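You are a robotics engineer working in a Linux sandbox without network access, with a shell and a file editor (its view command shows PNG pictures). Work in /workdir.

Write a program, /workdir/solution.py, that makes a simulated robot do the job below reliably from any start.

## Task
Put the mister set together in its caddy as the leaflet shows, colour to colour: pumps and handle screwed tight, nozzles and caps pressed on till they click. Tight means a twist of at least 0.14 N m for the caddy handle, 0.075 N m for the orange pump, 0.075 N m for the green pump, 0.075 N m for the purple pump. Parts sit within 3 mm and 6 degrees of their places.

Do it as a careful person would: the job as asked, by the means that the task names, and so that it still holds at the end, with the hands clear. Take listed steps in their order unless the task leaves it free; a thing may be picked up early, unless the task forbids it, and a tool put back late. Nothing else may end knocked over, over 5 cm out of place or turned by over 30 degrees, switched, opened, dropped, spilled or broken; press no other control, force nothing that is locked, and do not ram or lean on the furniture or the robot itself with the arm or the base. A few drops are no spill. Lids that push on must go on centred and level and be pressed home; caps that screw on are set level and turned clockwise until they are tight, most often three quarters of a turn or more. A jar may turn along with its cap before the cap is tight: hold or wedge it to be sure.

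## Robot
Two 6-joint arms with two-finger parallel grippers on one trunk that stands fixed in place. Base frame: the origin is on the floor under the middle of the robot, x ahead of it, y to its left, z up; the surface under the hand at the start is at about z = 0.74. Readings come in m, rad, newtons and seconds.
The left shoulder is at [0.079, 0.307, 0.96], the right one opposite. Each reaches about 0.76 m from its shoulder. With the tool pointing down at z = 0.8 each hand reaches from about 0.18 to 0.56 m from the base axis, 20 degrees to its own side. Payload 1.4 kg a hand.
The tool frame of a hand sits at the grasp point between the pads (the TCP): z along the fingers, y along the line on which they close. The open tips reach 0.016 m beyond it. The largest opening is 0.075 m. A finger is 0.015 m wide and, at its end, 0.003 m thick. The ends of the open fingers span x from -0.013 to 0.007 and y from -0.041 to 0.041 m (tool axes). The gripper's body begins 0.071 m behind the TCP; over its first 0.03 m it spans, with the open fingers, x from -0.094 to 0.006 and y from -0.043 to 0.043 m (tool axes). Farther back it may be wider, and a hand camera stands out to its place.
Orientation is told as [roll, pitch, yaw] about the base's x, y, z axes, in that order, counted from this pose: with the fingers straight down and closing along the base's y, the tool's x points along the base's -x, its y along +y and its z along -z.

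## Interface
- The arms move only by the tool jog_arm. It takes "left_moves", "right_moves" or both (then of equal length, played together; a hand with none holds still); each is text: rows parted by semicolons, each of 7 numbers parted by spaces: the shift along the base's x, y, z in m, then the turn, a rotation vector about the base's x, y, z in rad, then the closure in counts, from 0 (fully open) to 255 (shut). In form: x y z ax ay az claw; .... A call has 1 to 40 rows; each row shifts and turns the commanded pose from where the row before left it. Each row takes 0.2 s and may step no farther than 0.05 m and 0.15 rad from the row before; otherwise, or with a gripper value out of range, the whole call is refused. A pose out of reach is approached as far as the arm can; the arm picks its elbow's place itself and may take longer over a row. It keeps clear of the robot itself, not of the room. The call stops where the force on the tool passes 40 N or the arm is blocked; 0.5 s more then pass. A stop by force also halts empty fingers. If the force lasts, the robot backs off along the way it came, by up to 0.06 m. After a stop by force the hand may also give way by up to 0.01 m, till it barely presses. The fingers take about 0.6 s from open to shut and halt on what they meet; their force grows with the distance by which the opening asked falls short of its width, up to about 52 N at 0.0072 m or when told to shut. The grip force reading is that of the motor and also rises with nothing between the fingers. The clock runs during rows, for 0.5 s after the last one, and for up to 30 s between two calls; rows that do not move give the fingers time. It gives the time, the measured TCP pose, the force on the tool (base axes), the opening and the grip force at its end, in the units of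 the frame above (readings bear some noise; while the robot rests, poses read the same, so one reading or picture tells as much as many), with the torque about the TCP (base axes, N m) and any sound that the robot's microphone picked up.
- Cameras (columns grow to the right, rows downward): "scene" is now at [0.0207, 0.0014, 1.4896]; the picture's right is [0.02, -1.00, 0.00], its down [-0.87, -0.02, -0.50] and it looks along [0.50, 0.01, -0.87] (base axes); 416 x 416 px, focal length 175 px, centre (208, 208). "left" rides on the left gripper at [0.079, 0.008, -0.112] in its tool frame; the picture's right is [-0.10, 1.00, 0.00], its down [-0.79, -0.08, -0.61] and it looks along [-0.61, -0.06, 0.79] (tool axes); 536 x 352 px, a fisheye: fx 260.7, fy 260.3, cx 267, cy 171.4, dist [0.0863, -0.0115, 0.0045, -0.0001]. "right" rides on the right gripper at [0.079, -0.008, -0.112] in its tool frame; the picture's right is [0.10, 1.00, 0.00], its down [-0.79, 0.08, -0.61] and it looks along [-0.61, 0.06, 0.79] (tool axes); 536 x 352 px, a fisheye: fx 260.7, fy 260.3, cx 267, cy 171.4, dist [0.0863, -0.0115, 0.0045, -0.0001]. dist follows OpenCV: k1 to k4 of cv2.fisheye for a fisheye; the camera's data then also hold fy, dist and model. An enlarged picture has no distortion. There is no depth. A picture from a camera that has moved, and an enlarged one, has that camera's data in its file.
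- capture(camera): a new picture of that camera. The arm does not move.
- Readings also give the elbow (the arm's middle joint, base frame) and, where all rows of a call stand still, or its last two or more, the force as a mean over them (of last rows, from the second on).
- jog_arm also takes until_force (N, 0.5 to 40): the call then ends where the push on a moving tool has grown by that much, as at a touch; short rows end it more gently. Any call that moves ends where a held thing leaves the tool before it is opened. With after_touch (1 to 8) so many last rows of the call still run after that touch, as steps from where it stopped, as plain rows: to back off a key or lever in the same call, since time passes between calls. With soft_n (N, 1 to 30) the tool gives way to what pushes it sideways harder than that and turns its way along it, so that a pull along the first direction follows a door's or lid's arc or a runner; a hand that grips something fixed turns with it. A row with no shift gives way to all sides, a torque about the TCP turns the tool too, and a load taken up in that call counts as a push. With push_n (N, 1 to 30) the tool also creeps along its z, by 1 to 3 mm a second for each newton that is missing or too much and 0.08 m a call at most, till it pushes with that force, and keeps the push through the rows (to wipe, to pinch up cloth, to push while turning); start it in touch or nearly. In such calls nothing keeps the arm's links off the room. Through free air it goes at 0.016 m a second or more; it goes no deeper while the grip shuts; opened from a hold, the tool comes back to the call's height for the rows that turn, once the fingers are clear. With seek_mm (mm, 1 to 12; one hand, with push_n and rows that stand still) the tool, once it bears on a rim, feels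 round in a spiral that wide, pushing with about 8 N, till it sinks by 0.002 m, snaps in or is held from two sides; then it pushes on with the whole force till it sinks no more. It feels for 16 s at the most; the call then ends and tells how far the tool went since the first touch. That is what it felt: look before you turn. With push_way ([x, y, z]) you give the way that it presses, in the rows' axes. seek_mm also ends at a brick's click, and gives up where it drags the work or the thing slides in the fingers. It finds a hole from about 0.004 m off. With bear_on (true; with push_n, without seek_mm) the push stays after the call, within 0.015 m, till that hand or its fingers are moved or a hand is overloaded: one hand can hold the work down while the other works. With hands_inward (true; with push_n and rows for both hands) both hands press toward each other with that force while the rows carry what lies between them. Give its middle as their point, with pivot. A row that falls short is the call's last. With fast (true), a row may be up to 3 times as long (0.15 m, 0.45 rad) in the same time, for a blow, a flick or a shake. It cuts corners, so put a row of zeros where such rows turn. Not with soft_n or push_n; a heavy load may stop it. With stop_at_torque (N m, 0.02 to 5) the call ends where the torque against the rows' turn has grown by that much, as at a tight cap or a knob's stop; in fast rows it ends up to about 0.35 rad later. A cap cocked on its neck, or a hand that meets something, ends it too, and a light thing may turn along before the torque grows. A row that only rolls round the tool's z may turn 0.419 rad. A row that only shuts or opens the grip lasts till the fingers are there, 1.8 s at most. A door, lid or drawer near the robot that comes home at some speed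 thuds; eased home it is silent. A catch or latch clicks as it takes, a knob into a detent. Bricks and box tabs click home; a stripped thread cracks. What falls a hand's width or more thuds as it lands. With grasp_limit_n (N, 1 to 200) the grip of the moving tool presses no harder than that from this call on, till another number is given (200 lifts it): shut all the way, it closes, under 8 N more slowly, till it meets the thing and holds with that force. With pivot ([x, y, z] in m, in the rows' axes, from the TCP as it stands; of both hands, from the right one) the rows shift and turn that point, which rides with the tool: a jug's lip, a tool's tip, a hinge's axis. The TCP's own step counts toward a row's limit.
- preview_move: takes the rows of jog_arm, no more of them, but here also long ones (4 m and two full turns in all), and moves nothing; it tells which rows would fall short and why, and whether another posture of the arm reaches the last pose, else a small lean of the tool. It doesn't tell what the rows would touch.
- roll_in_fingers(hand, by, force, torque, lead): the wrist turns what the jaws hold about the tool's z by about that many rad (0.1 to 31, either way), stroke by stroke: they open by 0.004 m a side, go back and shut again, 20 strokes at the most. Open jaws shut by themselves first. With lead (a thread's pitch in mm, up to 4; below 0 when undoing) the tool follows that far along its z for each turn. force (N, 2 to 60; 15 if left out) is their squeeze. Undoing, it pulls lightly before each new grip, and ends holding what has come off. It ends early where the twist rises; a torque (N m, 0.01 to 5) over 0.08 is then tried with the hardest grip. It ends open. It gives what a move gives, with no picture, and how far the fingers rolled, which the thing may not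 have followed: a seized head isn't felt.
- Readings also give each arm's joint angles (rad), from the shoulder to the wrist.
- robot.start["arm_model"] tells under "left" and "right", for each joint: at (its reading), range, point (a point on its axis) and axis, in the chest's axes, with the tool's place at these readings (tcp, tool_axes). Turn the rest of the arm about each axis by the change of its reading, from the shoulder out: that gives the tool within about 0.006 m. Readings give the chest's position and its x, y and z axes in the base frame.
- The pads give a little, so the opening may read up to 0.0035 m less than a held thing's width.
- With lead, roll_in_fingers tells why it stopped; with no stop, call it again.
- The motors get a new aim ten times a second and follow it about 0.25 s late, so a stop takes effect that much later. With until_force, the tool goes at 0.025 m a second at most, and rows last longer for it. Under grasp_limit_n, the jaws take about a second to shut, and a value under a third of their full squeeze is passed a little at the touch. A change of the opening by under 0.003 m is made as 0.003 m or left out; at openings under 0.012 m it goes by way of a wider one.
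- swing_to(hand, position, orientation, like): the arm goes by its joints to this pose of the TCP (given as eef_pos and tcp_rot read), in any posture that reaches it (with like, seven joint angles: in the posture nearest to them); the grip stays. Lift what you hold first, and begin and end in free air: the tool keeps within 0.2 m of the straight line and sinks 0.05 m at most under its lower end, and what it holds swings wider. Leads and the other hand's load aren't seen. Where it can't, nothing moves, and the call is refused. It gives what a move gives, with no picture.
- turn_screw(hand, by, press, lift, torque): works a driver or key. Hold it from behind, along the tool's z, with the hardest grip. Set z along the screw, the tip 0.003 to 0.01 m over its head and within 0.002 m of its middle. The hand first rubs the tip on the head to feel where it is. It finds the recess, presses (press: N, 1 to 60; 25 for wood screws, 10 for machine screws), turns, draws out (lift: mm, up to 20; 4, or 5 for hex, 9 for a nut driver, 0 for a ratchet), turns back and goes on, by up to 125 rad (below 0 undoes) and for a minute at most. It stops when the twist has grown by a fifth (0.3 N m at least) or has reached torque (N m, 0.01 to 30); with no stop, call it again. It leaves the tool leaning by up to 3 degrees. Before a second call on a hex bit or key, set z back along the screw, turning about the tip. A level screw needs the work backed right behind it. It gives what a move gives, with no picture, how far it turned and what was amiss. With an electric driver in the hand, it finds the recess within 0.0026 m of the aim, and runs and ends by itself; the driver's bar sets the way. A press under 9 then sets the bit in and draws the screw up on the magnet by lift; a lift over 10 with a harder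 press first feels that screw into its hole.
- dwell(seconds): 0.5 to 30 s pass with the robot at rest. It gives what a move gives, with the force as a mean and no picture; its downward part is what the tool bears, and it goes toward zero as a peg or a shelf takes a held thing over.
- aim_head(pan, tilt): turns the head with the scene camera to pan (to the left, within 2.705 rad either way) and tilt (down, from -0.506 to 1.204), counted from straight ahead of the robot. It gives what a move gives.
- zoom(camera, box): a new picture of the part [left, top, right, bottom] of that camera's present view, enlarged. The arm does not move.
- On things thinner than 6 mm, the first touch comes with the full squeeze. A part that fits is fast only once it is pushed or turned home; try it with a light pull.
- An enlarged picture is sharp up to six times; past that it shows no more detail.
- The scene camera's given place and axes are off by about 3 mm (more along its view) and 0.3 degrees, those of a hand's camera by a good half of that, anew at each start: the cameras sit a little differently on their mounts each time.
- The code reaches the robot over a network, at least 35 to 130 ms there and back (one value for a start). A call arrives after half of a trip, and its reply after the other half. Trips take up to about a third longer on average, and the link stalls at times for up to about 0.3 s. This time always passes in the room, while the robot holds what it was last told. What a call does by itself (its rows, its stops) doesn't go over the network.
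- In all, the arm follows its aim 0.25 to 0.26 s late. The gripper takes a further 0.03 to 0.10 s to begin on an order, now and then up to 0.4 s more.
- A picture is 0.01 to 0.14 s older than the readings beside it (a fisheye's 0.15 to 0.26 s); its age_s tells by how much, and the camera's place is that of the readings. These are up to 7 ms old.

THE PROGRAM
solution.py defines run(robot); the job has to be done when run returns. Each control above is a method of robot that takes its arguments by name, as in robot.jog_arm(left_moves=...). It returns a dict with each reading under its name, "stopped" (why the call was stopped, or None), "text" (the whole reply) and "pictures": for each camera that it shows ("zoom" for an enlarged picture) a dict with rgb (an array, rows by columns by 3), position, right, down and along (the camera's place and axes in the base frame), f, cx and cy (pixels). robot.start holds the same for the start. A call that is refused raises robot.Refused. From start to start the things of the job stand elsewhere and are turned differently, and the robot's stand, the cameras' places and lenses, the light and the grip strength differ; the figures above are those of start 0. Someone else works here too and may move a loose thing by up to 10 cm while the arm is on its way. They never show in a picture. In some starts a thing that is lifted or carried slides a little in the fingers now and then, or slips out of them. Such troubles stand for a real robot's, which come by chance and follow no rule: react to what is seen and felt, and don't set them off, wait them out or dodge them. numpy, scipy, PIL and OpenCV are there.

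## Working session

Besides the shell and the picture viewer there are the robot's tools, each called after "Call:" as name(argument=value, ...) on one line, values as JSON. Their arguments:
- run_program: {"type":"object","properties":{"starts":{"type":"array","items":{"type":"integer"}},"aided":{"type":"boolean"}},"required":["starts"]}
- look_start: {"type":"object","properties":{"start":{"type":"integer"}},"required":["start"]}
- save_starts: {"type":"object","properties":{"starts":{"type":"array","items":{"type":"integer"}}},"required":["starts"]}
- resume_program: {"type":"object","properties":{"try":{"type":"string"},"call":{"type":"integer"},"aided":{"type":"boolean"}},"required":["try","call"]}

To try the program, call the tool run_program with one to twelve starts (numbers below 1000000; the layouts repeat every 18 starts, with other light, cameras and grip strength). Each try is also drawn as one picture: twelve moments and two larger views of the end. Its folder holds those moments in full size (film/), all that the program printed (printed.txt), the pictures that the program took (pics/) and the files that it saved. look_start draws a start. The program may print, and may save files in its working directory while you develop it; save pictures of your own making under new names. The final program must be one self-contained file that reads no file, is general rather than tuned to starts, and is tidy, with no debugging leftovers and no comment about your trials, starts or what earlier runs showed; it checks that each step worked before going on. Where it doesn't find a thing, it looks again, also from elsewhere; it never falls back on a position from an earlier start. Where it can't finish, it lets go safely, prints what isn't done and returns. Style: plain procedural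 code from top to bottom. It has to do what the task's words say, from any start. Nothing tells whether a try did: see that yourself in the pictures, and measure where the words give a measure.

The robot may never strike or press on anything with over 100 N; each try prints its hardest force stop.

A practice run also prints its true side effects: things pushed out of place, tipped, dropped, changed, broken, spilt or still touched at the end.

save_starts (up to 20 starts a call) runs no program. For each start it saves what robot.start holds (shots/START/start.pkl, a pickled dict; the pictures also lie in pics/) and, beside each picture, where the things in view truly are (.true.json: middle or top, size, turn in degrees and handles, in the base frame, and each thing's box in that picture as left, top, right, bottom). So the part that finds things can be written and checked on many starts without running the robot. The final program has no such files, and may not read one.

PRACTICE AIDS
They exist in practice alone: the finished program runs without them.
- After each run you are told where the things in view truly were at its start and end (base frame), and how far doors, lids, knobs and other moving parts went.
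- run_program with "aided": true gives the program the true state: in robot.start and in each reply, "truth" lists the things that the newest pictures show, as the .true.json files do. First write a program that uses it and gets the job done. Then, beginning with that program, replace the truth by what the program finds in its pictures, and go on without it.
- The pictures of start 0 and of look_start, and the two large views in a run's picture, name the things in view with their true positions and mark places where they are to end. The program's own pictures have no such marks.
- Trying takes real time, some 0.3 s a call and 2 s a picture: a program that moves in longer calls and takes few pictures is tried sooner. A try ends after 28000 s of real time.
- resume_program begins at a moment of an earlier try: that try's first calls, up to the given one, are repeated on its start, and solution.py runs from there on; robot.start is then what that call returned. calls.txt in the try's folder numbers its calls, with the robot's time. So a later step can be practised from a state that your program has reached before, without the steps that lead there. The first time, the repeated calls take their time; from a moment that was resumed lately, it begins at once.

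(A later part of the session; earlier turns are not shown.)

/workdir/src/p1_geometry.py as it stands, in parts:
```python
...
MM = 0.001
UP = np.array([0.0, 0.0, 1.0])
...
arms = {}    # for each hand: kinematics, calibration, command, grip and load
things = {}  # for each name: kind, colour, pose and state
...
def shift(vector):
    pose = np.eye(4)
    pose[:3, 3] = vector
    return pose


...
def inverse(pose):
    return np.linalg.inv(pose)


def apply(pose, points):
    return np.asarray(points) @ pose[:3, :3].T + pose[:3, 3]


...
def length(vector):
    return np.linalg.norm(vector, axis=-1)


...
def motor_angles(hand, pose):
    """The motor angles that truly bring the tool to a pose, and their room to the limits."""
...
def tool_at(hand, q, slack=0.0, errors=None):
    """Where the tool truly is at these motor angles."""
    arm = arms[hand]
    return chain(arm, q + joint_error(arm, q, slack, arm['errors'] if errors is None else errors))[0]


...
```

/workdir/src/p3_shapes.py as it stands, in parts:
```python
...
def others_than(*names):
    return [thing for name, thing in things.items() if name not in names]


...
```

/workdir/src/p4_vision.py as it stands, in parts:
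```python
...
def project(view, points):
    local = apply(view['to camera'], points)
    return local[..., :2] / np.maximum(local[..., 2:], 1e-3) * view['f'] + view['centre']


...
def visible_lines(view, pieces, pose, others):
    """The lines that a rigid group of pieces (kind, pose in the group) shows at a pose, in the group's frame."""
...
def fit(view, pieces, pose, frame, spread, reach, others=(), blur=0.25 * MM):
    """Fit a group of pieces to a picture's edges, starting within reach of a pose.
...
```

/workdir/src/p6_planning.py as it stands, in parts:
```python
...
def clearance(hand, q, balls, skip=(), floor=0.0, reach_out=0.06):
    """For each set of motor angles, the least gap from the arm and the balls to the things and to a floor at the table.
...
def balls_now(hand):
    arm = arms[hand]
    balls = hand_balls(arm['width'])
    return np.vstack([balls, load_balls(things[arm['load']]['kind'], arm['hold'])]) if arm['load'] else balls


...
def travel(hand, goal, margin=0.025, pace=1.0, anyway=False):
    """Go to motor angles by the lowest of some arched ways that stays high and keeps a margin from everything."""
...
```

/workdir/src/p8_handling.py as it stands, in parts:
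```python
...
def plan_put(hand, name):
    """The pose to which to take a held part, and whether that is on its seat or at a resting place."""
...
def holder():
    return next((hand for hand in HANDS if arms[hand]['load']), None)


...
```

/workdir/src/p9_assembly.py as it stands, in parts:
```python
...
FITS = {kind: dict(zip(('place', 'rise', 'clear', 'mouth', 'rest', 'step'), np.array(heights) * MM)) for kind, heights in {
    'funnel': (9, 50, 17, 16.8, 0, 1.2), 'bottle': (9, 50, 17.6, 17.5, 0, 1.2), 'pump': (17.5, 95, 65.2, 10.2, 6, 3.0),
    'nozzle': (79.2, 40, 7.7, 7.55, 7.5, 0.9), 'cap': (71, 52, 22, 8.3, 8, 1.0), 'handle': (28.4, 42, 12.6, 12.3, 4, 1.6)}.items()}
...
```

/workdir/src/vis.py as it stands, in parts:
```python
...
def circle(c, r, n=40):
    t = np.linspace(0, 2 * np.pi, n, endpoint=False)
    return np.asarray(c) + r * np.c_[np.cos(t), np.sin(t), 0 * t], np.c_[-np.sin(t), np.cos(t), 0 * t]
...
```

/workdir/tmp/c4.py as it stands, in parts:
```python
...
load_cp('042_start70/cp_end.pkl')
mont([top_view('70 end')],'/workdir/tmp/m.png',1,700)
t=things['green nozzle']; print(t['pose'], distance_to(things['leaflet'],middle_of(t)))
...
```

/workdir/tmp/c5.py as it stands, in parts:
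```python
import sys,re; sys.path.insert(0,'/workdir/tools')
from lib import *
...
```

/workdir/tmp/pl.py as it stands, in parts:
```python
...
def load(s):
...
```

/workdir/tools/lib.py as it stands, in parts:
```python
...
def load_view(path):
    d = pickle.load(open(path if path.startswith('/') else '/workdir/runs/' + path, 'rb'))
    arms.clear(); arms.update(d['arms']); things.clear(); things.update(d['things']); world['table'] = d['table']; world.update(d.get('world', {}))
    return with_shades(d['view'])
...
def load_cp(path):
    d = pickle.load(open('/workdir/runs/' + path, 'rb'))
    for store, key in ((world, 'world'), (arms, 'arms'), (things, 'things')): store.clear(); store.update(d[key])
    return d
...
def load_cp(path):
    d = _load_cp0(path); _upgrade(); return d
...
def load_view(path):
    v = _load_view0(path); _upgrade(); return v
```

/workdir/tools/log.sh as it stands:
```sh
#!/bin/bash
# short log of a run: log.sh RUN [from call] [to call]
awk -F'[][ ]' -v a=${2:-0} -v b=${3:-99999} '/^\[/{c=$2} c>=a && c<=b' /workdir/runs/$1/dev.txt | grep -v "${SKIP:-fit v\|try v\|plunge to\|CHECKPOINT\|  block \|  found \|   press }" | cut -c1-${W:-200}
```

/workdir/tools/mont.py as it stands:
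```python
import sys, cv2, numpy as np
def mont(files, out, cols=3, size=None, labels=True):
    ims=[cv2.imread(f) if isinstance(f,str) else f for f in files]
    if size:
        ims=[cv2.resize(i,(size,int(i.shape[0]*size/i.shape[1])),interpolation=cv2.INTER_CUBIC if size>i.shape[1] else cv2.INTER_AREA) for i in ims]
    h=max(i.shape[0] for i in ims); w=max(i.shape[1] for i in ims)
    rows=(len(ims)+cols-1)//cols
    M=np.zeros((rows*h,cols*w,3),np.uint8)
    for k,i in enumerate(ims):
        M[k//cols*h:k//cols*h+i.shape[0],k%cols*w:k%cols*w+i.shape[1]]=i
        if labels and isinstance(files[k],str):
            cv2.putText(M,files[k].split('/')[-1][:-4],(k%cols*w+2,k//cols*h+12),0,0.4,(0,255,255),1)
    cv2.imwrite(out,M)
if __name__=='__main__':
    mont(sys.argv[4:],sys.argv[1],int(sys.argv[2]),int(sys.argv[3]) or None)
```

```bash
cd /workdir && cat src/p3_shapes.py | sed -n 1,75p; cat > tmp/d3.py <<'EOF'
import sys; sys.path.insert(0,'/workdir/tools')
from lib import *
tiles=[]
for path in sys.argv[1:]:
    view=load_view(path); t=things['handle']; pose=t['pose']
    pose,share,_=fit(view,[('handle',np.eye(4))],pose,pose,[2*MM,2*MM,2*MM,.01,.01,0],4*MM,others_than('handle'))
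    P,T=visible_lines(view,[('handle',np.eye(4))],pose,others_than('handle'))
    for z in (8,130):
        c=project(view,apply(pose,UP*z*MM)); r=22*MM*view['f']/length(apply(pose,UP*z*MM)-view['eye']); s=440/(2*r)
        M=np.array([[s,0,220-s*c[0]],[0,s,220-s*c[1]]]); im=cv2.warpAffine(np.clip(view['rgb'][...,::-1]*1.3,0,255).astype(np.uint8),M,(440,440),flags=cv2.INTER_CUBIC)
        for u in project(view,apply(pose,P)): cv2.circle(im,tuple(int(round(v)) for v in M@np.r_[u,1]),1,(0,255,255),-1)
        cv2.putText(im,'%.2f'%share,(5,18),0,.6,(0,0,255),1); tiles.append(im)
cv2.imwrite('tmp/m.png',np.vstack([np.hstack(tiles[0::2]),np.hstack(tiles[1::2])]))
EOF
OMP_NUM_THREADS=1 python3 tmp/d3.py 044_start82/v/154.pkl 044_start82/v/155.pkl 044_start78/v/159.pkl 044_start82/v/162.pkl
```

```text
# ---------------------------------------------------------------- shapes

# Round parts, in mm: the profile as (height, radius), the rims that show as lines, the heights of the coloured
# stretch, and the tilts (degrees) at which the part can rest on the table, the usual one first.
SHAPES = {
    'bottle': dict(profile=[(0, 16.3), (1.7, 17.8), (63.5, 17.8), (68.4, 16.2), (72, 12), (72, 8.6), (81, 8.6), (83.7, 7.6)],
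                   rims=[(83.7, 6.5)], coloured=(2, 68), tilts=(0, 90)),
    'cap': dict(profile=[(0, 13.45), (25.35, 13.45), (27.85, 12.55)], rims=[(0, 10.5)], coloured=(0, 28), tilts=(0, 90, 180)),
    'nozzle': dict(profile=[(0, 6.93), (12.85, 6.93), (13.45, 6.75)], rims=[], coloured=(0, 14), tilts=(0, 90, 180)),
    'pump': dict(profile=[(1, 1.5), (35.6, 1.5), (42.8, 3.9), (56, 3.9), (56, 13.45), (69.4, 13.45), (71, 13),
                          (71, 10.2), (78.4, 10.2), (78.4, 1.75), (86.9, 1.75)], rims=[], coloured=(56, 71), tilts=(90,)),
    'funnel': dict(profile=[(0, 3), (2, 4), (10.3, 4), (30.9, 18), (41, 18)], rims=[(41, 17)], coloured=(20, 41), tilts=(64, 180)),
    'handle': dict(profile=[(0, 13), (1, 13), (7.9, 8.55), (13, 8.55), (13, 3.95), (116.9, 3.95), (116.9, 8.6), (122.5, 14),
                            (139.3, 14), (141.5, 12.8)], rims=[], coloured=(120, 141), tilts=(0, 89.5, 180)),
}
for _shape in SHAPES.values():
    _shape.update(profile=np.array(_shape['profile']) * MM, rims=np.array(_shape['rims']).reshape(-1, 2) * MM,
                  coloured=np.array(_shape['coloured']) * MM, tilts=np.radians(_shape['tilts']))
    _shape['height'], _shape['radius'] = _shape['profile'].max(0)

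# Other things are sets of boxes, each with its middle and its half size.
BLOCKS = {kind: np.array(boxes).reshape(-1, 2, 3) * MM for kind, boxes in {
    'caddy': [(0, 0, 13, 76, 76, 13), (0, 0, 33, 3, 3, 7.5)],
    'rack': [(0, 0, 4, 40, 115, 4), (0, 0, 66, 23, 115, 4), (0, -109.5, 35, 23, 5.5, 27), (0, 109.5, 35, 23, 5.5, 27)],
    'leaflet': [(40, 0, 152, 40, 210, 152)]}.items()}
CADDY_HALF, CADDY_TOP = 76 * MM, 26 * MM
SOCKETS = {'orange': (39 * MM, 39 * MM), 'green': (39 * MM, -39 * MM), 'purple': (-39 * MM, -39 * MM)}
FUNNEL_HOLE = (-39 * MM, 39 * MM)
RING_RADIUS, RING_TOP, HOLE_RADIUS = 25.4 * MM, CADDY_TOP + 0.6 * MM, 4.9 * MM
DISC_RADIUS, DISC_TOP = 14 * MM, CADDY_TOP + 2.4 * MM
RACK_PLATE, RACK_HOLES, FUNNEL_IN_RACK = 8 * MM, np.array([-78, -26, 26, 78]) * MM, 53 * MM
LEAFLET_LEAN = 0.5
LEAFLET_COLUMNS, LEAFLET_ROWS = np.array([-201, -67, 67, 201]) * MM, np.array([0, 96, 185, 273]) * MM
CORNERS = np.array(list(itertools.product((-1, 1), repeat=3)))

FINGER_TIP = 16 * MM
# A finger's section at heights above the grasp point: its back and front along the tool's x, and its thickness.
FINGER = np.array([(-16, -12, 4, 3), (0, -26, 5, 5), (12, -38, 5, 7), (48, -85, 6, 20), (66, -90, 6, 26)]) * MM


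def new_thing(kind, pose, colour=None, boxes=None):
    """A loose thing, with the middle and the radius of a ball that holds it."""
    boxes = BLOCKS.get(kind, boxes)
    if boxes is None:
        middle, extent = UP * SHAPES[kind]['height'] / 2, np.hypot(SHAPES[kind]['height'] / 2, SHAPES[kind]['radius'])
    else:
        low, high = (boxes[:, 0] - boxes[:, 1]).min(0), (boxes[:, 0] + boxes[:, 1]).max(0)
        middle, extent = (low + high) / 2, length(high - low) / 2
    return dict(kind=kind, pose=pose, colour=colour, boxes=boxes, middle=middle, extent=extent, state='loose')


def middle_of(thing):
    return apply(thing['pose'], thing['middle'])


def coloured_axis(kind, pose, count=1):
    """Points along the axis of a part's coloured stretch."""
    return apply(pose, np.outer(np.linspace(*SHAPES[kind]['coloured'], 2 * count + 1)[1::2], UP))


def others_than(*names):
    return [thing for name, thing in things.items() if name not in names]


def distance_to(thing, points):
    """Roughly the distance from points to a thing; below zero inside it."""
    local = apply(inverse(thing['pose']), points)
    if thing['boxes'] is not None:
        out = np.abs(local[..., None, :] - thing['boxes'][:, 0]) - thing['boxes'][:, 1]
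        return (length(np.maximum(out, 0)) + np.minimum(out.max(-1), 0)).min(-1)
    profile = SHAPES[thing['kind']]['profile']
    z, r = local[..., 2], length(local[..., :2])
    best = np.full(z.shape, np.inf)
    for (z0, r0), (z1, r1) in zip(profile, profile[1:]):
        if z1 > z0:
```

View /workdir/tmp/m.png

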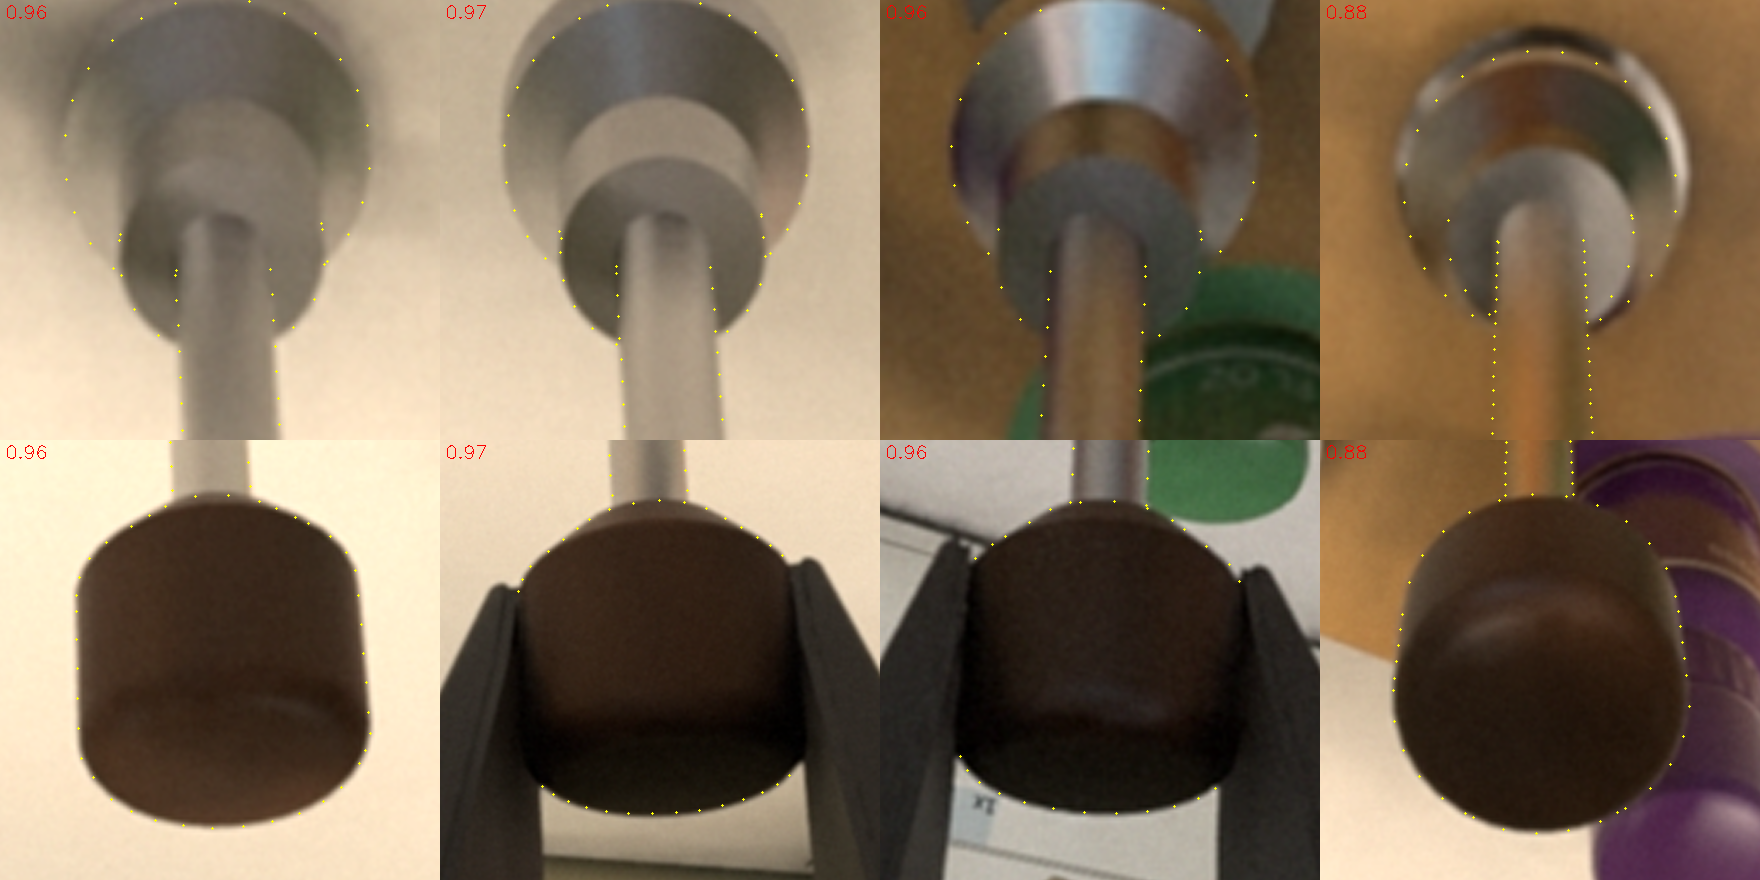

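```bash
cd /workdir && for d in runs/04[234]_start*; do v=$(grep "inspect handle" $d/dev.txt | awk '{print $(NF-4)}' | tr -d ']' | tr '\n' ' '); [ -n "$v" ] && echo $d $v $(grep "DONE handle" $d/dev.txt | cut -d'(' -f3 | cut -c1-20); done; python3 - <<'EOF'
import json,glob
t=json.load(open(glob.glob('/workdir/shots/0/pics/*scene*.true.json')[0]))
for x in (t if isinstance(t,list) else t['things']):
    if 'handle' in x['name'] or 'orange' in x['name'] or 'funnel' in x['name']: print({k:v for k,v in x.items() if k!='box'})
EOF
sed -n 75,140p src/p3_shapes.py
```

```text
runs/042_start54 6.94 6.36 6.25 5.55 4.83 3.89 2.94 2.74 [ 0., 0., 81.]), 0,
runs/043_start60 11.03
runs/043_start63 7.11 6.26 6.34 5.49 3.62 2.8 2.34 [ 0., 0., 81.]), 0,
runs/043_start77 6.25 6.33 6.24 5.37 4.45 3.58 2.74 2.41 [ 0., 0., 81.]), 0,
runs/044_start78 5.65 6.58 4.71 3.91 2.96 2.55 [ 0., 0., 81.]), 0,
runs/044_start80 6.99 6.32 3.92 3.15 2.64 [ 0., 0., 81.]), 0,
runs/044_start82 5.79 4.98 3.55 0.87 2.56 0.97 -1.06 [ 0., 0., 81.]), 0,
runs/044_start85 1.51
runs/044_start87 6.15 6.47 5.95 5.12 4.25 3.52 2.79 2.76 [ 0., 0., 81.]), 0,
{'name': 'orange bottle', 'centre': [0.542, 0.135, 0.782], 'size': [0.036, 0.036, 0.084], 'yaw': 167.0, 'tilt': 0, 'foot_top_z': [0.74, 0.824]}
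{'name': 'refill funnel', 'centre': [0.461, -0.332, 0.813], 'size': [0.036, 0.036, 0.041], 'yaw': -158.0, 'tilt': 0, 'foot_top_z': [0.793, 0.834]}
{'name': 'caddy handle', 'centre': [0.313, 0.251, 0.812], 'size': [0.028, 0.028, 0.144], 'yaw': -164.0, 'tilt': 0, 'foot_top_z': [0.74, 0.884]}
{'name': 'orange pump', 'centre': [0.52, -0.453, 0.753], 'size': [0.027, 0.027, 0.087], 'yaw': -14.0, 'tilt': 90, 'foot_top_z': [0.74, 0.767]}
{'name': 'orange nozzle', 'centre': [0.391, -0.151, 0.747], 'size': [0.014, 0.014, 0.014], 'yaw': -151.0, 'tilt': 0, 'foot_top_z': [0.74, 0.754]}
{'name': 'orange cap', 'centre': [0.365, 0.131, 0.754], 'size': [0.027, 0.027, 0.029], 'yaw': -11.0, 'tilt': 0, 'foot_top_z': [0.74, 0.769]}
        if z1 > z0:
            across, along = r - np.interp(z, [z0, z1], [r0, r1]), np.maximum(z0 - z, z - z1)
            best = np.minimum(best, np.where(along > 0, np.hypot(np.maximum(across, 0), along), across))
    return best


def behind_fingers(eye, points, width):
    """Which points the fingers hide, or nearly hide, from an eye; all in the tool's frame."""
    heights = np.arange(-FINGER_TIP - MM, 66 * MM, 1.5 * MM)
    share = (-heights - eye[2]) / np.maximum(points[:, 2:] - eye[2], 1e-6)
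    x, y = (eye[i] + share * (points[:, i:i + 1] - eye[i]) for i in (0, 1))
    back, front, thick = (np.interp(heights, FINGER[:, 0], FINGER[:, i]) for i in (1, 2, 3))
    out = np.abs(y) - width / 2
    return ((share < 1) & (x > back - MM) & (x < front + MM) & (out > -0.8 * MM) & (out < thick + 2 * MM)).any(1)


def ring(centre, radius, spacing):
    """Points on a level circle, and its tangents."""
    angle = np.linspace(0, 2 * np.pi, max(12, int(2 * np.pi * radius / spacing)), endpoint=False)
    out = np.c_[np.cos(angle), np.sin(angle), 0 * angle]
    return centre + radius * out, np.cross(UP, out)


def stroke(a, b, spacing):
    """Points on a straight stretch, and its tangents."""
    count = max(1, int(length(b - a) / spacing))
    return a + (np.arange(count)[:, None] + 0.5) / count * (b - a), np.tile(unit(b - a), (count, 1))


def block_lines(kind, spacing):
    """The lines by which a block is known."""
    if kind == 'leaflet':
        lines = [stroke(np.array([0, y, 0.01]), np.array([0, y, LEAFLET_ROWS[-1]]), 3 * spacing) for y in LEAFLET_COLUMNS]
        return lines + [stroke(np.array([0, -0.2, z]), np.array([0, 0.2, z]), 3 * spacing) for z in LEAFLET_ROWS]
    if kind == 'rack':
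        edges = [(a, b) for a, b in itertools.combinations(CORNERS, 2) if (a != b).sum() == 1 and max(a[2], b[2]) > 0]
        lines = [stroke(middle + a * half, middle + b * half, 2 * spacing) for middle, half in BLOCKS[kind][:2] for a, b in edges]
        return lines + [ring([0, y, 70 * MM], 5 * MM, spacing) for y in RACK_HOLES]
    side = np.array([[CADDY_HALF, -0.8 * CADDY_HALF, CADDY_TOP], [CADDY_HALF, 0.8 * CADDY_HALF, CADDY_TOP]])
    lines = [stroke(*apply(turn(UP * quarter * np.pi / 2), side), 2 * spacing) for quarter in range(4)]
    lines += [ring([*place, RING_TOP], RING_RADIUS, spacing) for place in SOCKETS.values()]
    return lines + [ring([*FUNNEL_HOLE, CADDY_TOP], HOLE_RADIUS, spacing), ring(UP * DISC_TOP, DISC_RADIUS, spacing)]


def outline(kind, eye, spacing):
    """Points and tangents of the lines that a thing shows to an eye, all in the thing's own frame."""
    if kind in BLOCKS:
        return [np.vstack(column) for column in zip(*block_lines(kind, spacing))]
    profile = SHAPES[kind]['profile']
    lines = [ring(UP * z, r, spacing) for z, r in SHAPES[kind]['rims']]
    closed = np.vstack([[0, 0], profile, [profile[-1, 0], 0]])
    for before, (z, r), after in zip(closed, closed[1:], closed[2:]):
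        points, tangents = ring(UP * z, r, spacing)
        sight = eye - points
        facing = [(sight * (np.cross(tangents, UP) * dz - UP * dr)).sum(1) > 0 for dz, dr in ((z, r) - before, after - (z, r))]
        keep = facing[0] != facing[1]
        lines.append((points[keep], tangents[keep]))
    for (z0, r0), (z1, r1) in zip(profile, profile[1:]):
        if z1 - z0 > 1.5 * MM:
            cosine = (r0 + (r1 - r0) / (z1 - z0) * (eye[2] - z0)) / max(length(eye[:2]), 1e-6)
            for side in (-1, 1) if abs(cosine) < 1 else ():
                out = level(heading(eye) + side * np.arccos(cosine))
                lines.append(stroke(out * r0 + UP * z0, out * r1 + UP * z1, spacing))
    return [np.vstack(column) for column in zip(*lines)]
```

```bash
cd /workdir && N=$(grep "CHECKPOINT orange_bottle" runs/044_start82/dev.txt | head -1 | sed 's/.*call //'); SKIP="zzz" W=130 tools/log.sh 044_start82 $N $((N+32)) | grep -v "  block\|try v\| s [a-z]* [01]\|reach miss\|plunge to [23]" | cut -d' ' -f3- | head -40; python3 - <<'EOF'
import glob,re,collections,numpy as np
S=collections.defaultdict(list)
for f in glob.glob('/workdir/runs/04[34]_start*/dev.txt'):
    seen=set()
    for l in open(f):
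        m=re.search(r'fit v(\d+) [lr] (\w+) ([\d.]+) n',l)
        if m and (m.group(1),m.group(2)) not in seen:
            seen.add((m.group(1),m.group(2))); S[m.group(2)].append(float(m.group(3)))
for k,v in S.items(): print(k,len(v),np.percentile(v,[2,5,10,25,50]).round(2))
EOF
```

```text
  fit v36 l caddy 0.99 n171 [-0.1  0.2  0.1] [-0.  -0.  -0.1]
  fit v36 l bottle 0.86 n81 [ 0.3  0.3 -0.4] [ 0.1  0.3 -0. ]
  fit v36 l bottle 0.50 n128 [0.2 0.3 0.8] [-0.4  0.4 -0. ]
  inspect green bottle off [ 0.28  0.32 -0.42] tilt 0.2 share 0.86
DONE green bottle (array([-32.,  45.,  31.]), 0, [0.365, 0.088, 0.76], -10.0) cpu 40
CHECKPOINT orange_bottle_189 call 189
 plan orange bottle left lean -10 span 36 roll 0.00 open 56 grasp 0.1 total 0.3
  fit v37 l bottle 0.95 n152 [ 0.9 -0.9  0.2] [-0.1 -0.  -0. ]
  fit v38 l bottle 0.96 n166 [-0.5  0.1 -3. ] [-0.  -0.1  0. ]
 put: cost 0.2 seat [ 0. -0.  1.]
  fit v39 l bottle 0.92 n79 [ 0.2 -0.1 -0.2] [-0.2  0.3 -0. ]
  fit v39 l caddy 1.00 n135 [-0.9  0.7 -0.4] [ 0.   0.  -0.1]
  attempt orange bottle 0 correction 0.0 0.0
  fit v40 l bottle 0.67 n81 [ 1.  -0.3 -1.4] [-0.5  0.  -0. ]
  fit v40 l bottle 0.76 n90 [-0.  -0.2 -1.1] [ 0.   6.1 -0. ]
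  fit v40 l bottle 0.77 n86 [ 0.1 -0.1  0.8] [-0.2  0.  -0. ]
  fit v40 l bottle 0.71 n82 [ 3.4 -0.8  1.8] [-1.4  1.7 -0.3]
  fit v40 l bottle 0.64 n91 [-0.6 -0.8 -2.3] [0.8 6.3 0.1]
  fit v40 l bottle 0.57 n96 [-1.8 -0.8 -1.5] [-1.1  1.8  0.2]
  fit v40 l bottle 0.83 n87 [ 0.3 -0.2  8.1] [ 0.  -4.2 -0. ]
  fit v40 l caddy 1.00 n131 [-0.1 -0.5 -0.4] [-0.   0.   0.1]
   plunge to 11.0 miss [-0.41  0.22  3.77] trim [ 0.87 -2.17  1.49]
  attempt orange bottle 1 correction 0.0 0.0
  fit v41 l bottle 0.63 n90 [-1.2 -0.  -0.9] [ 0.2  3.6 -0. ]
  fit v41 l bottle 0.61 n92 [-0.9  0.  -0.5] [ 0.3  6.5 -0. ]
  fit v41 l bottle 0.67 n87 [ 0.2 -0.1  0.2] [ 0.4 -0.6 -0. ]
  fit v41 l bottle 0.85 n81 [-0.1  0.1  0.6] [-0.   4.8  0. ]
  fit v41 l caddy 1.00 n127 [ 0.5 -0.2 -0.8] [ 0.  0. -0.]
   plunge to 11.0 miss [ 0.31 -0.68  0.69] trim [ 1.2  -1.64  1.1 ]
  fit v42 l caddy 1.00 n161 [-0.3  1.  -0.1] [-0.   0.  -0.1]
  fit v42 l bottle 0.76 n87 [ 0.4  0.4 -0.8] [ 0.6 -0.2 -0. ]
  fit v42 l bottle 0.51 n124 [ 0.3  0.3 -0.4] [ 0.7 -0.7 -0. ]
  inspect orange bottle off [ 0.44  0.41 -0.76] tilt 0.6 share 0.76
DONE orange bottle (array([-45., -31.,  31.]), 0, [0.365, 0.088, 0.76], -10.0) cpu 43
caddy 832 [0.   0.86 0.98 0.99 1.  ]
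funnel 81 [0.64 0.65 0.73 0.78 0.85]
bottle 764 [0.62 0.76 0.8  0.87 0.91]
pump 667 [0.57 0.66 0.73 0.82 0.89]
nozzle 276 [0.7  0.82 0.89 0.94 0.99]
cap 160 [0.78 0.84 0.91 0.94 0.97]
handle 111 [0.63 0.75 0.85 0.92 0.95]
```

```bash
cd /workdir && N=$(grep "CHECKPOINT purple_pump" runs/044_start86/dev.txt | head -1 | sed 's/.*call //'); SKIP="zzz" W=170 tools/log.sh 044_start86 $N 999 | grep -v "  block\|try v\| s [a-z]* [01]" | head -22; echo; grep -n "TROUBLE\|DONE\| plan \| put:" runs/044_start89/dev.txt | cut -c1-210 | head -42
```

```text
[211 340s] CHECKPOINT purple_pump_211 call 211
[215 350s]   found purple pump 0.86 [ 515.63 -210.28  754.45] [ 0.53  0.85 -0.  ]
[215 350s]  plan purple pump right lean -100 span 27 roll 0.00 open 47 grasp 5.7 total 21.1
[220 360s]    reach miss [-0.13  0.91  1.64]
[221 362s]    reach miss [-1.7   0.23 -0.22]
[225 366s]   fit v45 r pump 0.47 n208 [-0.2 -0.  -0.4] [ 0.  -0.3  0.5]
[225 366s]   fit v45 r pump 0.24 n219 [-0.4 -3.7  4.3] [ 0.  -1.6  0.6]
[225 366s]   fit v45 r pump 0.47 n206 [-0.   0.   9.2] [ 0.  -0.2  0.5]
[225 366s]   fit v45 r pump 0.47 n209 [-0.4 -0.  -0.1] [-0.  11.   0.5]
[225 366s]   fit v45 r pump 0.44 n210 [ 0.8 -0.2 10.4] [-0.  10.2 -0.1]
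[225 366s]   fit v45 r pump 0.35 n225 [-0. -0. -1.] [ 0.2 -1.   0.8]
[225 366s]   fit v45 r pump 0.36 n219 [ 0.4 -0.   8. ] [ 0.1 -2.1  0.7]
[225 366s]   fit v45 r pump 0.38 n189 [-0.2  0.1 -3.5] [ 0.   6.7 -0.1]
[225 366s]   fit v45 r pump 0.38 n194 [0.1 0.3 6.9] [-0.1  5.6  0.3]
[225 366s]   fit v45 r pump 0.37 n257 [-0.8 -1.5  1. ] [1.  0.7 2. ]
[225 366s]   fit v45 r pump 0.41 n226 [ 0.6 -0.2  7.4] [ 0.4 -1.3  1. ]
[225 366s]   fit v45 r pump 0.28 n175 [ 0.7  0.4 -3.5] [-0.2  5.6  0.3]
[225 366s]   fit v45 r pump 0.33 n172 [0.8 0.1 4. ] [ 0.5  5.8 -0.5]
[225 366s]   fit v45 r pump 0.59 n241 [ 0.  -1.7 -4.1] [-1.1 -0.  -1.1]
[225 366s]   fit v45 r pump 0.64 n231 [-0.3 -0.2  6.3] [-0.6 -0.6 -0.6]
[225 366s]   fit v45 r pump 0.27 n130 [ 0.1 -2.5  1. ] [-0.  -6.7  0. ]
[225 366s]   fit v45 r pump 0.40 n123 [1.  0.6 4.3] [ -0.3 -10.7   0.1]

77:[104 198s]  plan funnel right lean -20 span 36 roll 0.00 open 56 grasp 0.4 total 1.0
84:[115 226s]  put: cost 0.5 seat [0. 0. 1.]
99:[130 251s] DONE funnel (array([-48.,  27.,  10.]), 0, [0.34, 0.116, 0.76], -165.0) cpu 40
119:[141 258s]  plan orange bottle left lean -50 span 36 roll 0.00 open 56 grasp 2.4 total 5.5
125:[151 278s]  put: cost 3.1 seat [-0. -0.  1.]
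127:[153 281s] TROUBLE the left arm stopped: stopped in row 6 (left hand): the held thing left the tool; the commanded pose is now the measured one ['attempt', 'put_in', 'put_in', 'set_on_seat', 'travel', 'foll
149:[169 292s]  plan green bottle left lean -10 span 36 roll 0.00 open 56 grasp 0.1 total 0.3
154:[179 317s]  put: cost 0.2 seat [-0. -0.  1.]
172:[197 352s] DONE green bottle (array([ 48., -26.,  31.]), 0, [0.34, 0.116, 0.76], -165.0) cpu 52
174:[197 352s]  plan purple bottle left lean -10 span 36 roll 0.00 open 56 grasp 0.1 total 0.3
179:[207 368s]  put: cost 0.2 seat [-0.  0.  1.]
197:[225 402s] DONE purple bottle (array([-27., -48.,  31.]), 0, [0.34, 0.116, 0.76], -165.0) cpu 54
199:[225 402s]  plan orange bottle left lean -40 span 36 roll 0.00 open 56 grasp 1.4 total 3.5
204:[235 418s]  put: cost 2.1 seat [-0.  0.  1.]
221:[252 450s] DONE orange bottle (array([27., 47., 31.]), 0, [0.34, 0.116, 0.76], -165.0) cpu 55
242:[267 469s]  plan orange pump left lean 88 span 3 roll 0.00 open 23 grasp 0.6 total 16.0
247:[277 494s]  put: cost 15.4 [340.92 280.9  755.19] [-0.5   0.86  0.  ]
250:[287 513s]  plan orange pump left lean -50 span 27 roll 0.00 open 47 grasp 1.7 total 4.9
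255:[297 532s]  put: cost 3.3 seat [ 0. -0.  1.]
257:[299 536s] TROUBLE the left arm stopped: stopped in row 6 (left hand): the held thing left the tool; the commanded pose is now the measured one ['attempt', 'put_in', 'put_in', 'set_on_seat', 'travel', 'foll
279:[319 564s]  plan green pump right lean 72 span 3 roll 0.00 open 23 grasp 8.4 total 27.3
281:[323 580s] TROUBLE the green pump is not where it was ['attempt', 'put_in', 'put_in', 'pick', 'grasp', 'hover_at', 'refit_resting']
305:[341 612s]  plan purple pump right lean -70 span 27 roll 0.00 open 37 grasp 15.0 total 20.8
310:[351 628s]  put: cost 5.8 seat [ 0. -0.  1.]
373:[470 879s] DONE purple pump (array([-28., -47.,  50.]), 0, [0.34, 0.116, 0.76], -165.0) cpu 108
395:[485 903s] TROUBLE neither hand can get the orange pump to its place ['attempt', 'put_in', 'put_in', 'pick', 'grasp', 'hover_at', 'plan_pick']
413:[499 912s]  plan purple cap left lean -20 span 27 roll 0.00 open 47 grasp 0.4 total 10.7
418:[509 935s]  put: cost 10.4 [349.36 287.13 741.74] [0. 0. 1.]
424:[524 968s]  plan green pump right lean 80 span 27 roll 0.00 open 37 grasp 12.0 total 29.5
429:[534 988s]  put: cost 17.5 [ 445.47 -150.69  755.19] [-0.5   0.86  0.  ]
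432:[544 1007s]  plan green pump right lean -60 span 27 roll 0.00 open 47 grasp 1.1 total 5.5
437:[554 1026s]  put: cost 5.0 seat [0. 0. 1.]
495:[659 1247s] DONE green pump (array([ 47., -27.,  50.]), 0, [0.34, 0.116, 0.76], -165.0) cpu 142
497:[659 1247s] TROUBLE neither hand can get the orange pump to its place ['attempt', 'put_in', 'put_in', 'pick', 'grasp', 'hover_at', 'plan_pick']
515:[673 1257s] TROUBLE neither hand can get the orange pump to its place ['attempt', 'put_in', 'put_in', 'pick', 'grasp', 'hover_at', 'plan_pick']
533:[683 1257s] TROUBLE neither hand can get the orange pump to its place ['attempt', 'put_in', 'put_in', 'pick', 'grasp', 'hover_at', 'plan_pick']
551:[693 1257s] TROUBLE neither hand can get the orange pump to its place ['attempt', 'put_in', 'put_in', 'pick', 'grasp', 'hover_at', 'plan_pick']
569:[703 1257s] TROUBLE neither hand can get the orange pump to its place ['attempt', 'put_in', 'put_in', 'pick', 'grasp', 'hover_at', 'plan_pick']
```

```bash
cd /workdir && python3 tools/mont.py tmp/m.png 3 600 runs/044_start86/v/043.jpg runs/044_start86/v/044.jpg runs/044_start86/v/045.jpg; SKIP="zzz" W=170 tools/log.sh 044_start89 287 320 | grep -v "  block\|try v" | head -32; cat > tmp/d4.py <<'EOF'
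import sys; sys.path.insert(0,'/workdir/tools')
from lib import *
import lib
def sim(cp):
    load_cp(cp) if 'cp_' in cp else load_view(cp)
    hand=holder(); name=arms[hand]['load']
    pose,on=plan_put(hand,name)
    hover = shift(UP * FITS[things[name]['kind']]['rise']) @ pose @ inverse(arms[hand]['hold'])
    rec=[]
    lib.__dict__['send']=lambda hand,aims,**o: rec.append(np.array(aims))
    travel(hand, motor_angles(hand, hover)[0], pace=0.7, anyway=True)
    A=rec[0]; B=balls_now(hand)
    for i,q in enumerate(A):
        if i%3==0 or i==len(A)-1:
            T=tool_at(hand,q); H=T@arms[hand]['hold']
            print(i+1, 'q',q, 'tcp',(T[:3,3]*1000).round(),'axis',H[:3,2],'gap %.0f'%(clearance(hand,q,B)[0]*1000))
sim(sys.argv[1])
EOF
grep "fit v" runs/044_start89/dev.txt | grep "^\[297 "
```

```text
[287 513s]   fit v53 l pump 0.85 n137 [ 0.1 -0.7  0.6] [ 0.  -1.4 -0.2]
[287 513s]  plan orange pump left lean -50 span 27 roll 0.00 open 47 grasp 1.7 total 4.9
[291 524s]   fit v54 l pump 0.85 n138 [ 0.1  1.9 -0. ] [ 0.  -1.8 -0. ]
[292 526s]    reach miss [-1.2  -0.12  0.76]
[293 527s]    reach miss [-0.82  0.59 -0.32]
[297 532s]   fit v55 l pump 0.88 n173 [-0.2 -0.   0.2] [-0.   0.9  0.1]
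[297 532s]  put: cost 3.3 seat [ 0. -0.  1.]
[298 532s]   ROBOT jog_arm ['heard: thud', 'stopped in row 6 (left hand): the held thing left the tool; the commanded pose is now the measured one']
[299 536s] TROUBLE the left arm stopped: stopped in row 6 (left hand): the held thing left the tool; the commanded pose is now the measured one ['attempt', 'put_in', 'put
[315 545s]   fit v56 s caddy 1.00 n141 [-0.  0.  0.] [ 0. -0. -0.]
[315 545s]   fit v56 s rack 0.92 n133 [0. 0. 0.] [0. 0. 0.]
[315 545s]   fit v56 s leaflet 0.80 n95 [-0.  -0.3 -0. ] [-0.  0.  0.]
[315 545s]   fit v56 s pump 0.94 n63 [-0.  0. -0.] [0.  1.9 0.3]
[315 545s]   fit v56 s nozzle 1.00 n16 [ 0.1 -0.1  0. ] [-0.  0. -0.]
[315 545s]   fit v56 s nozzle 0.00 n16 [0. 0. 0.] [ 0. -0.  0.]
[315 545s]   fit v56 s nozzle 1.00 n16 [ 0.1 -0.1 -0. ] [ 0. -0. -0.]
[315 545s]   fit v56 s cap 1.00 n28 [-0.  -0.2 -0. ] [-0.  0.  0.]
[315 545s]   fit v56 s cap 1.00 n28 [ 0. -0. -0.] [-0.  0.  0.]
[315 545s]   fit v56 s cap 1.00 n24 [-0.  -0.1 -0. ] [-0.  0.  0.]
[315 545s]   fit v56 s handle 0.98 n81 [ 0.  -0.1 -0.1] [0. 0. 0.]
[315 545s]   found green nozzle 0.88 [613.82 -33.42 748.55] [0.12 0.99 0.  ]
[315 545s] CHECKPOINT green_pump_315 call 315
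[319 564s]   found green pump 0.81 [ 640.62 -101.31  753.29] [-0.66  0.75  0.03]
[319 564s]  plan green pump right lean 72 span 3 roll 0.00 open 23 grasp 8.4 total 27.3
[297 532s]   fit v55 l pump 0.88 n173 [-0.2 -0.   0.2] [-0.   0.9  0.1]
```

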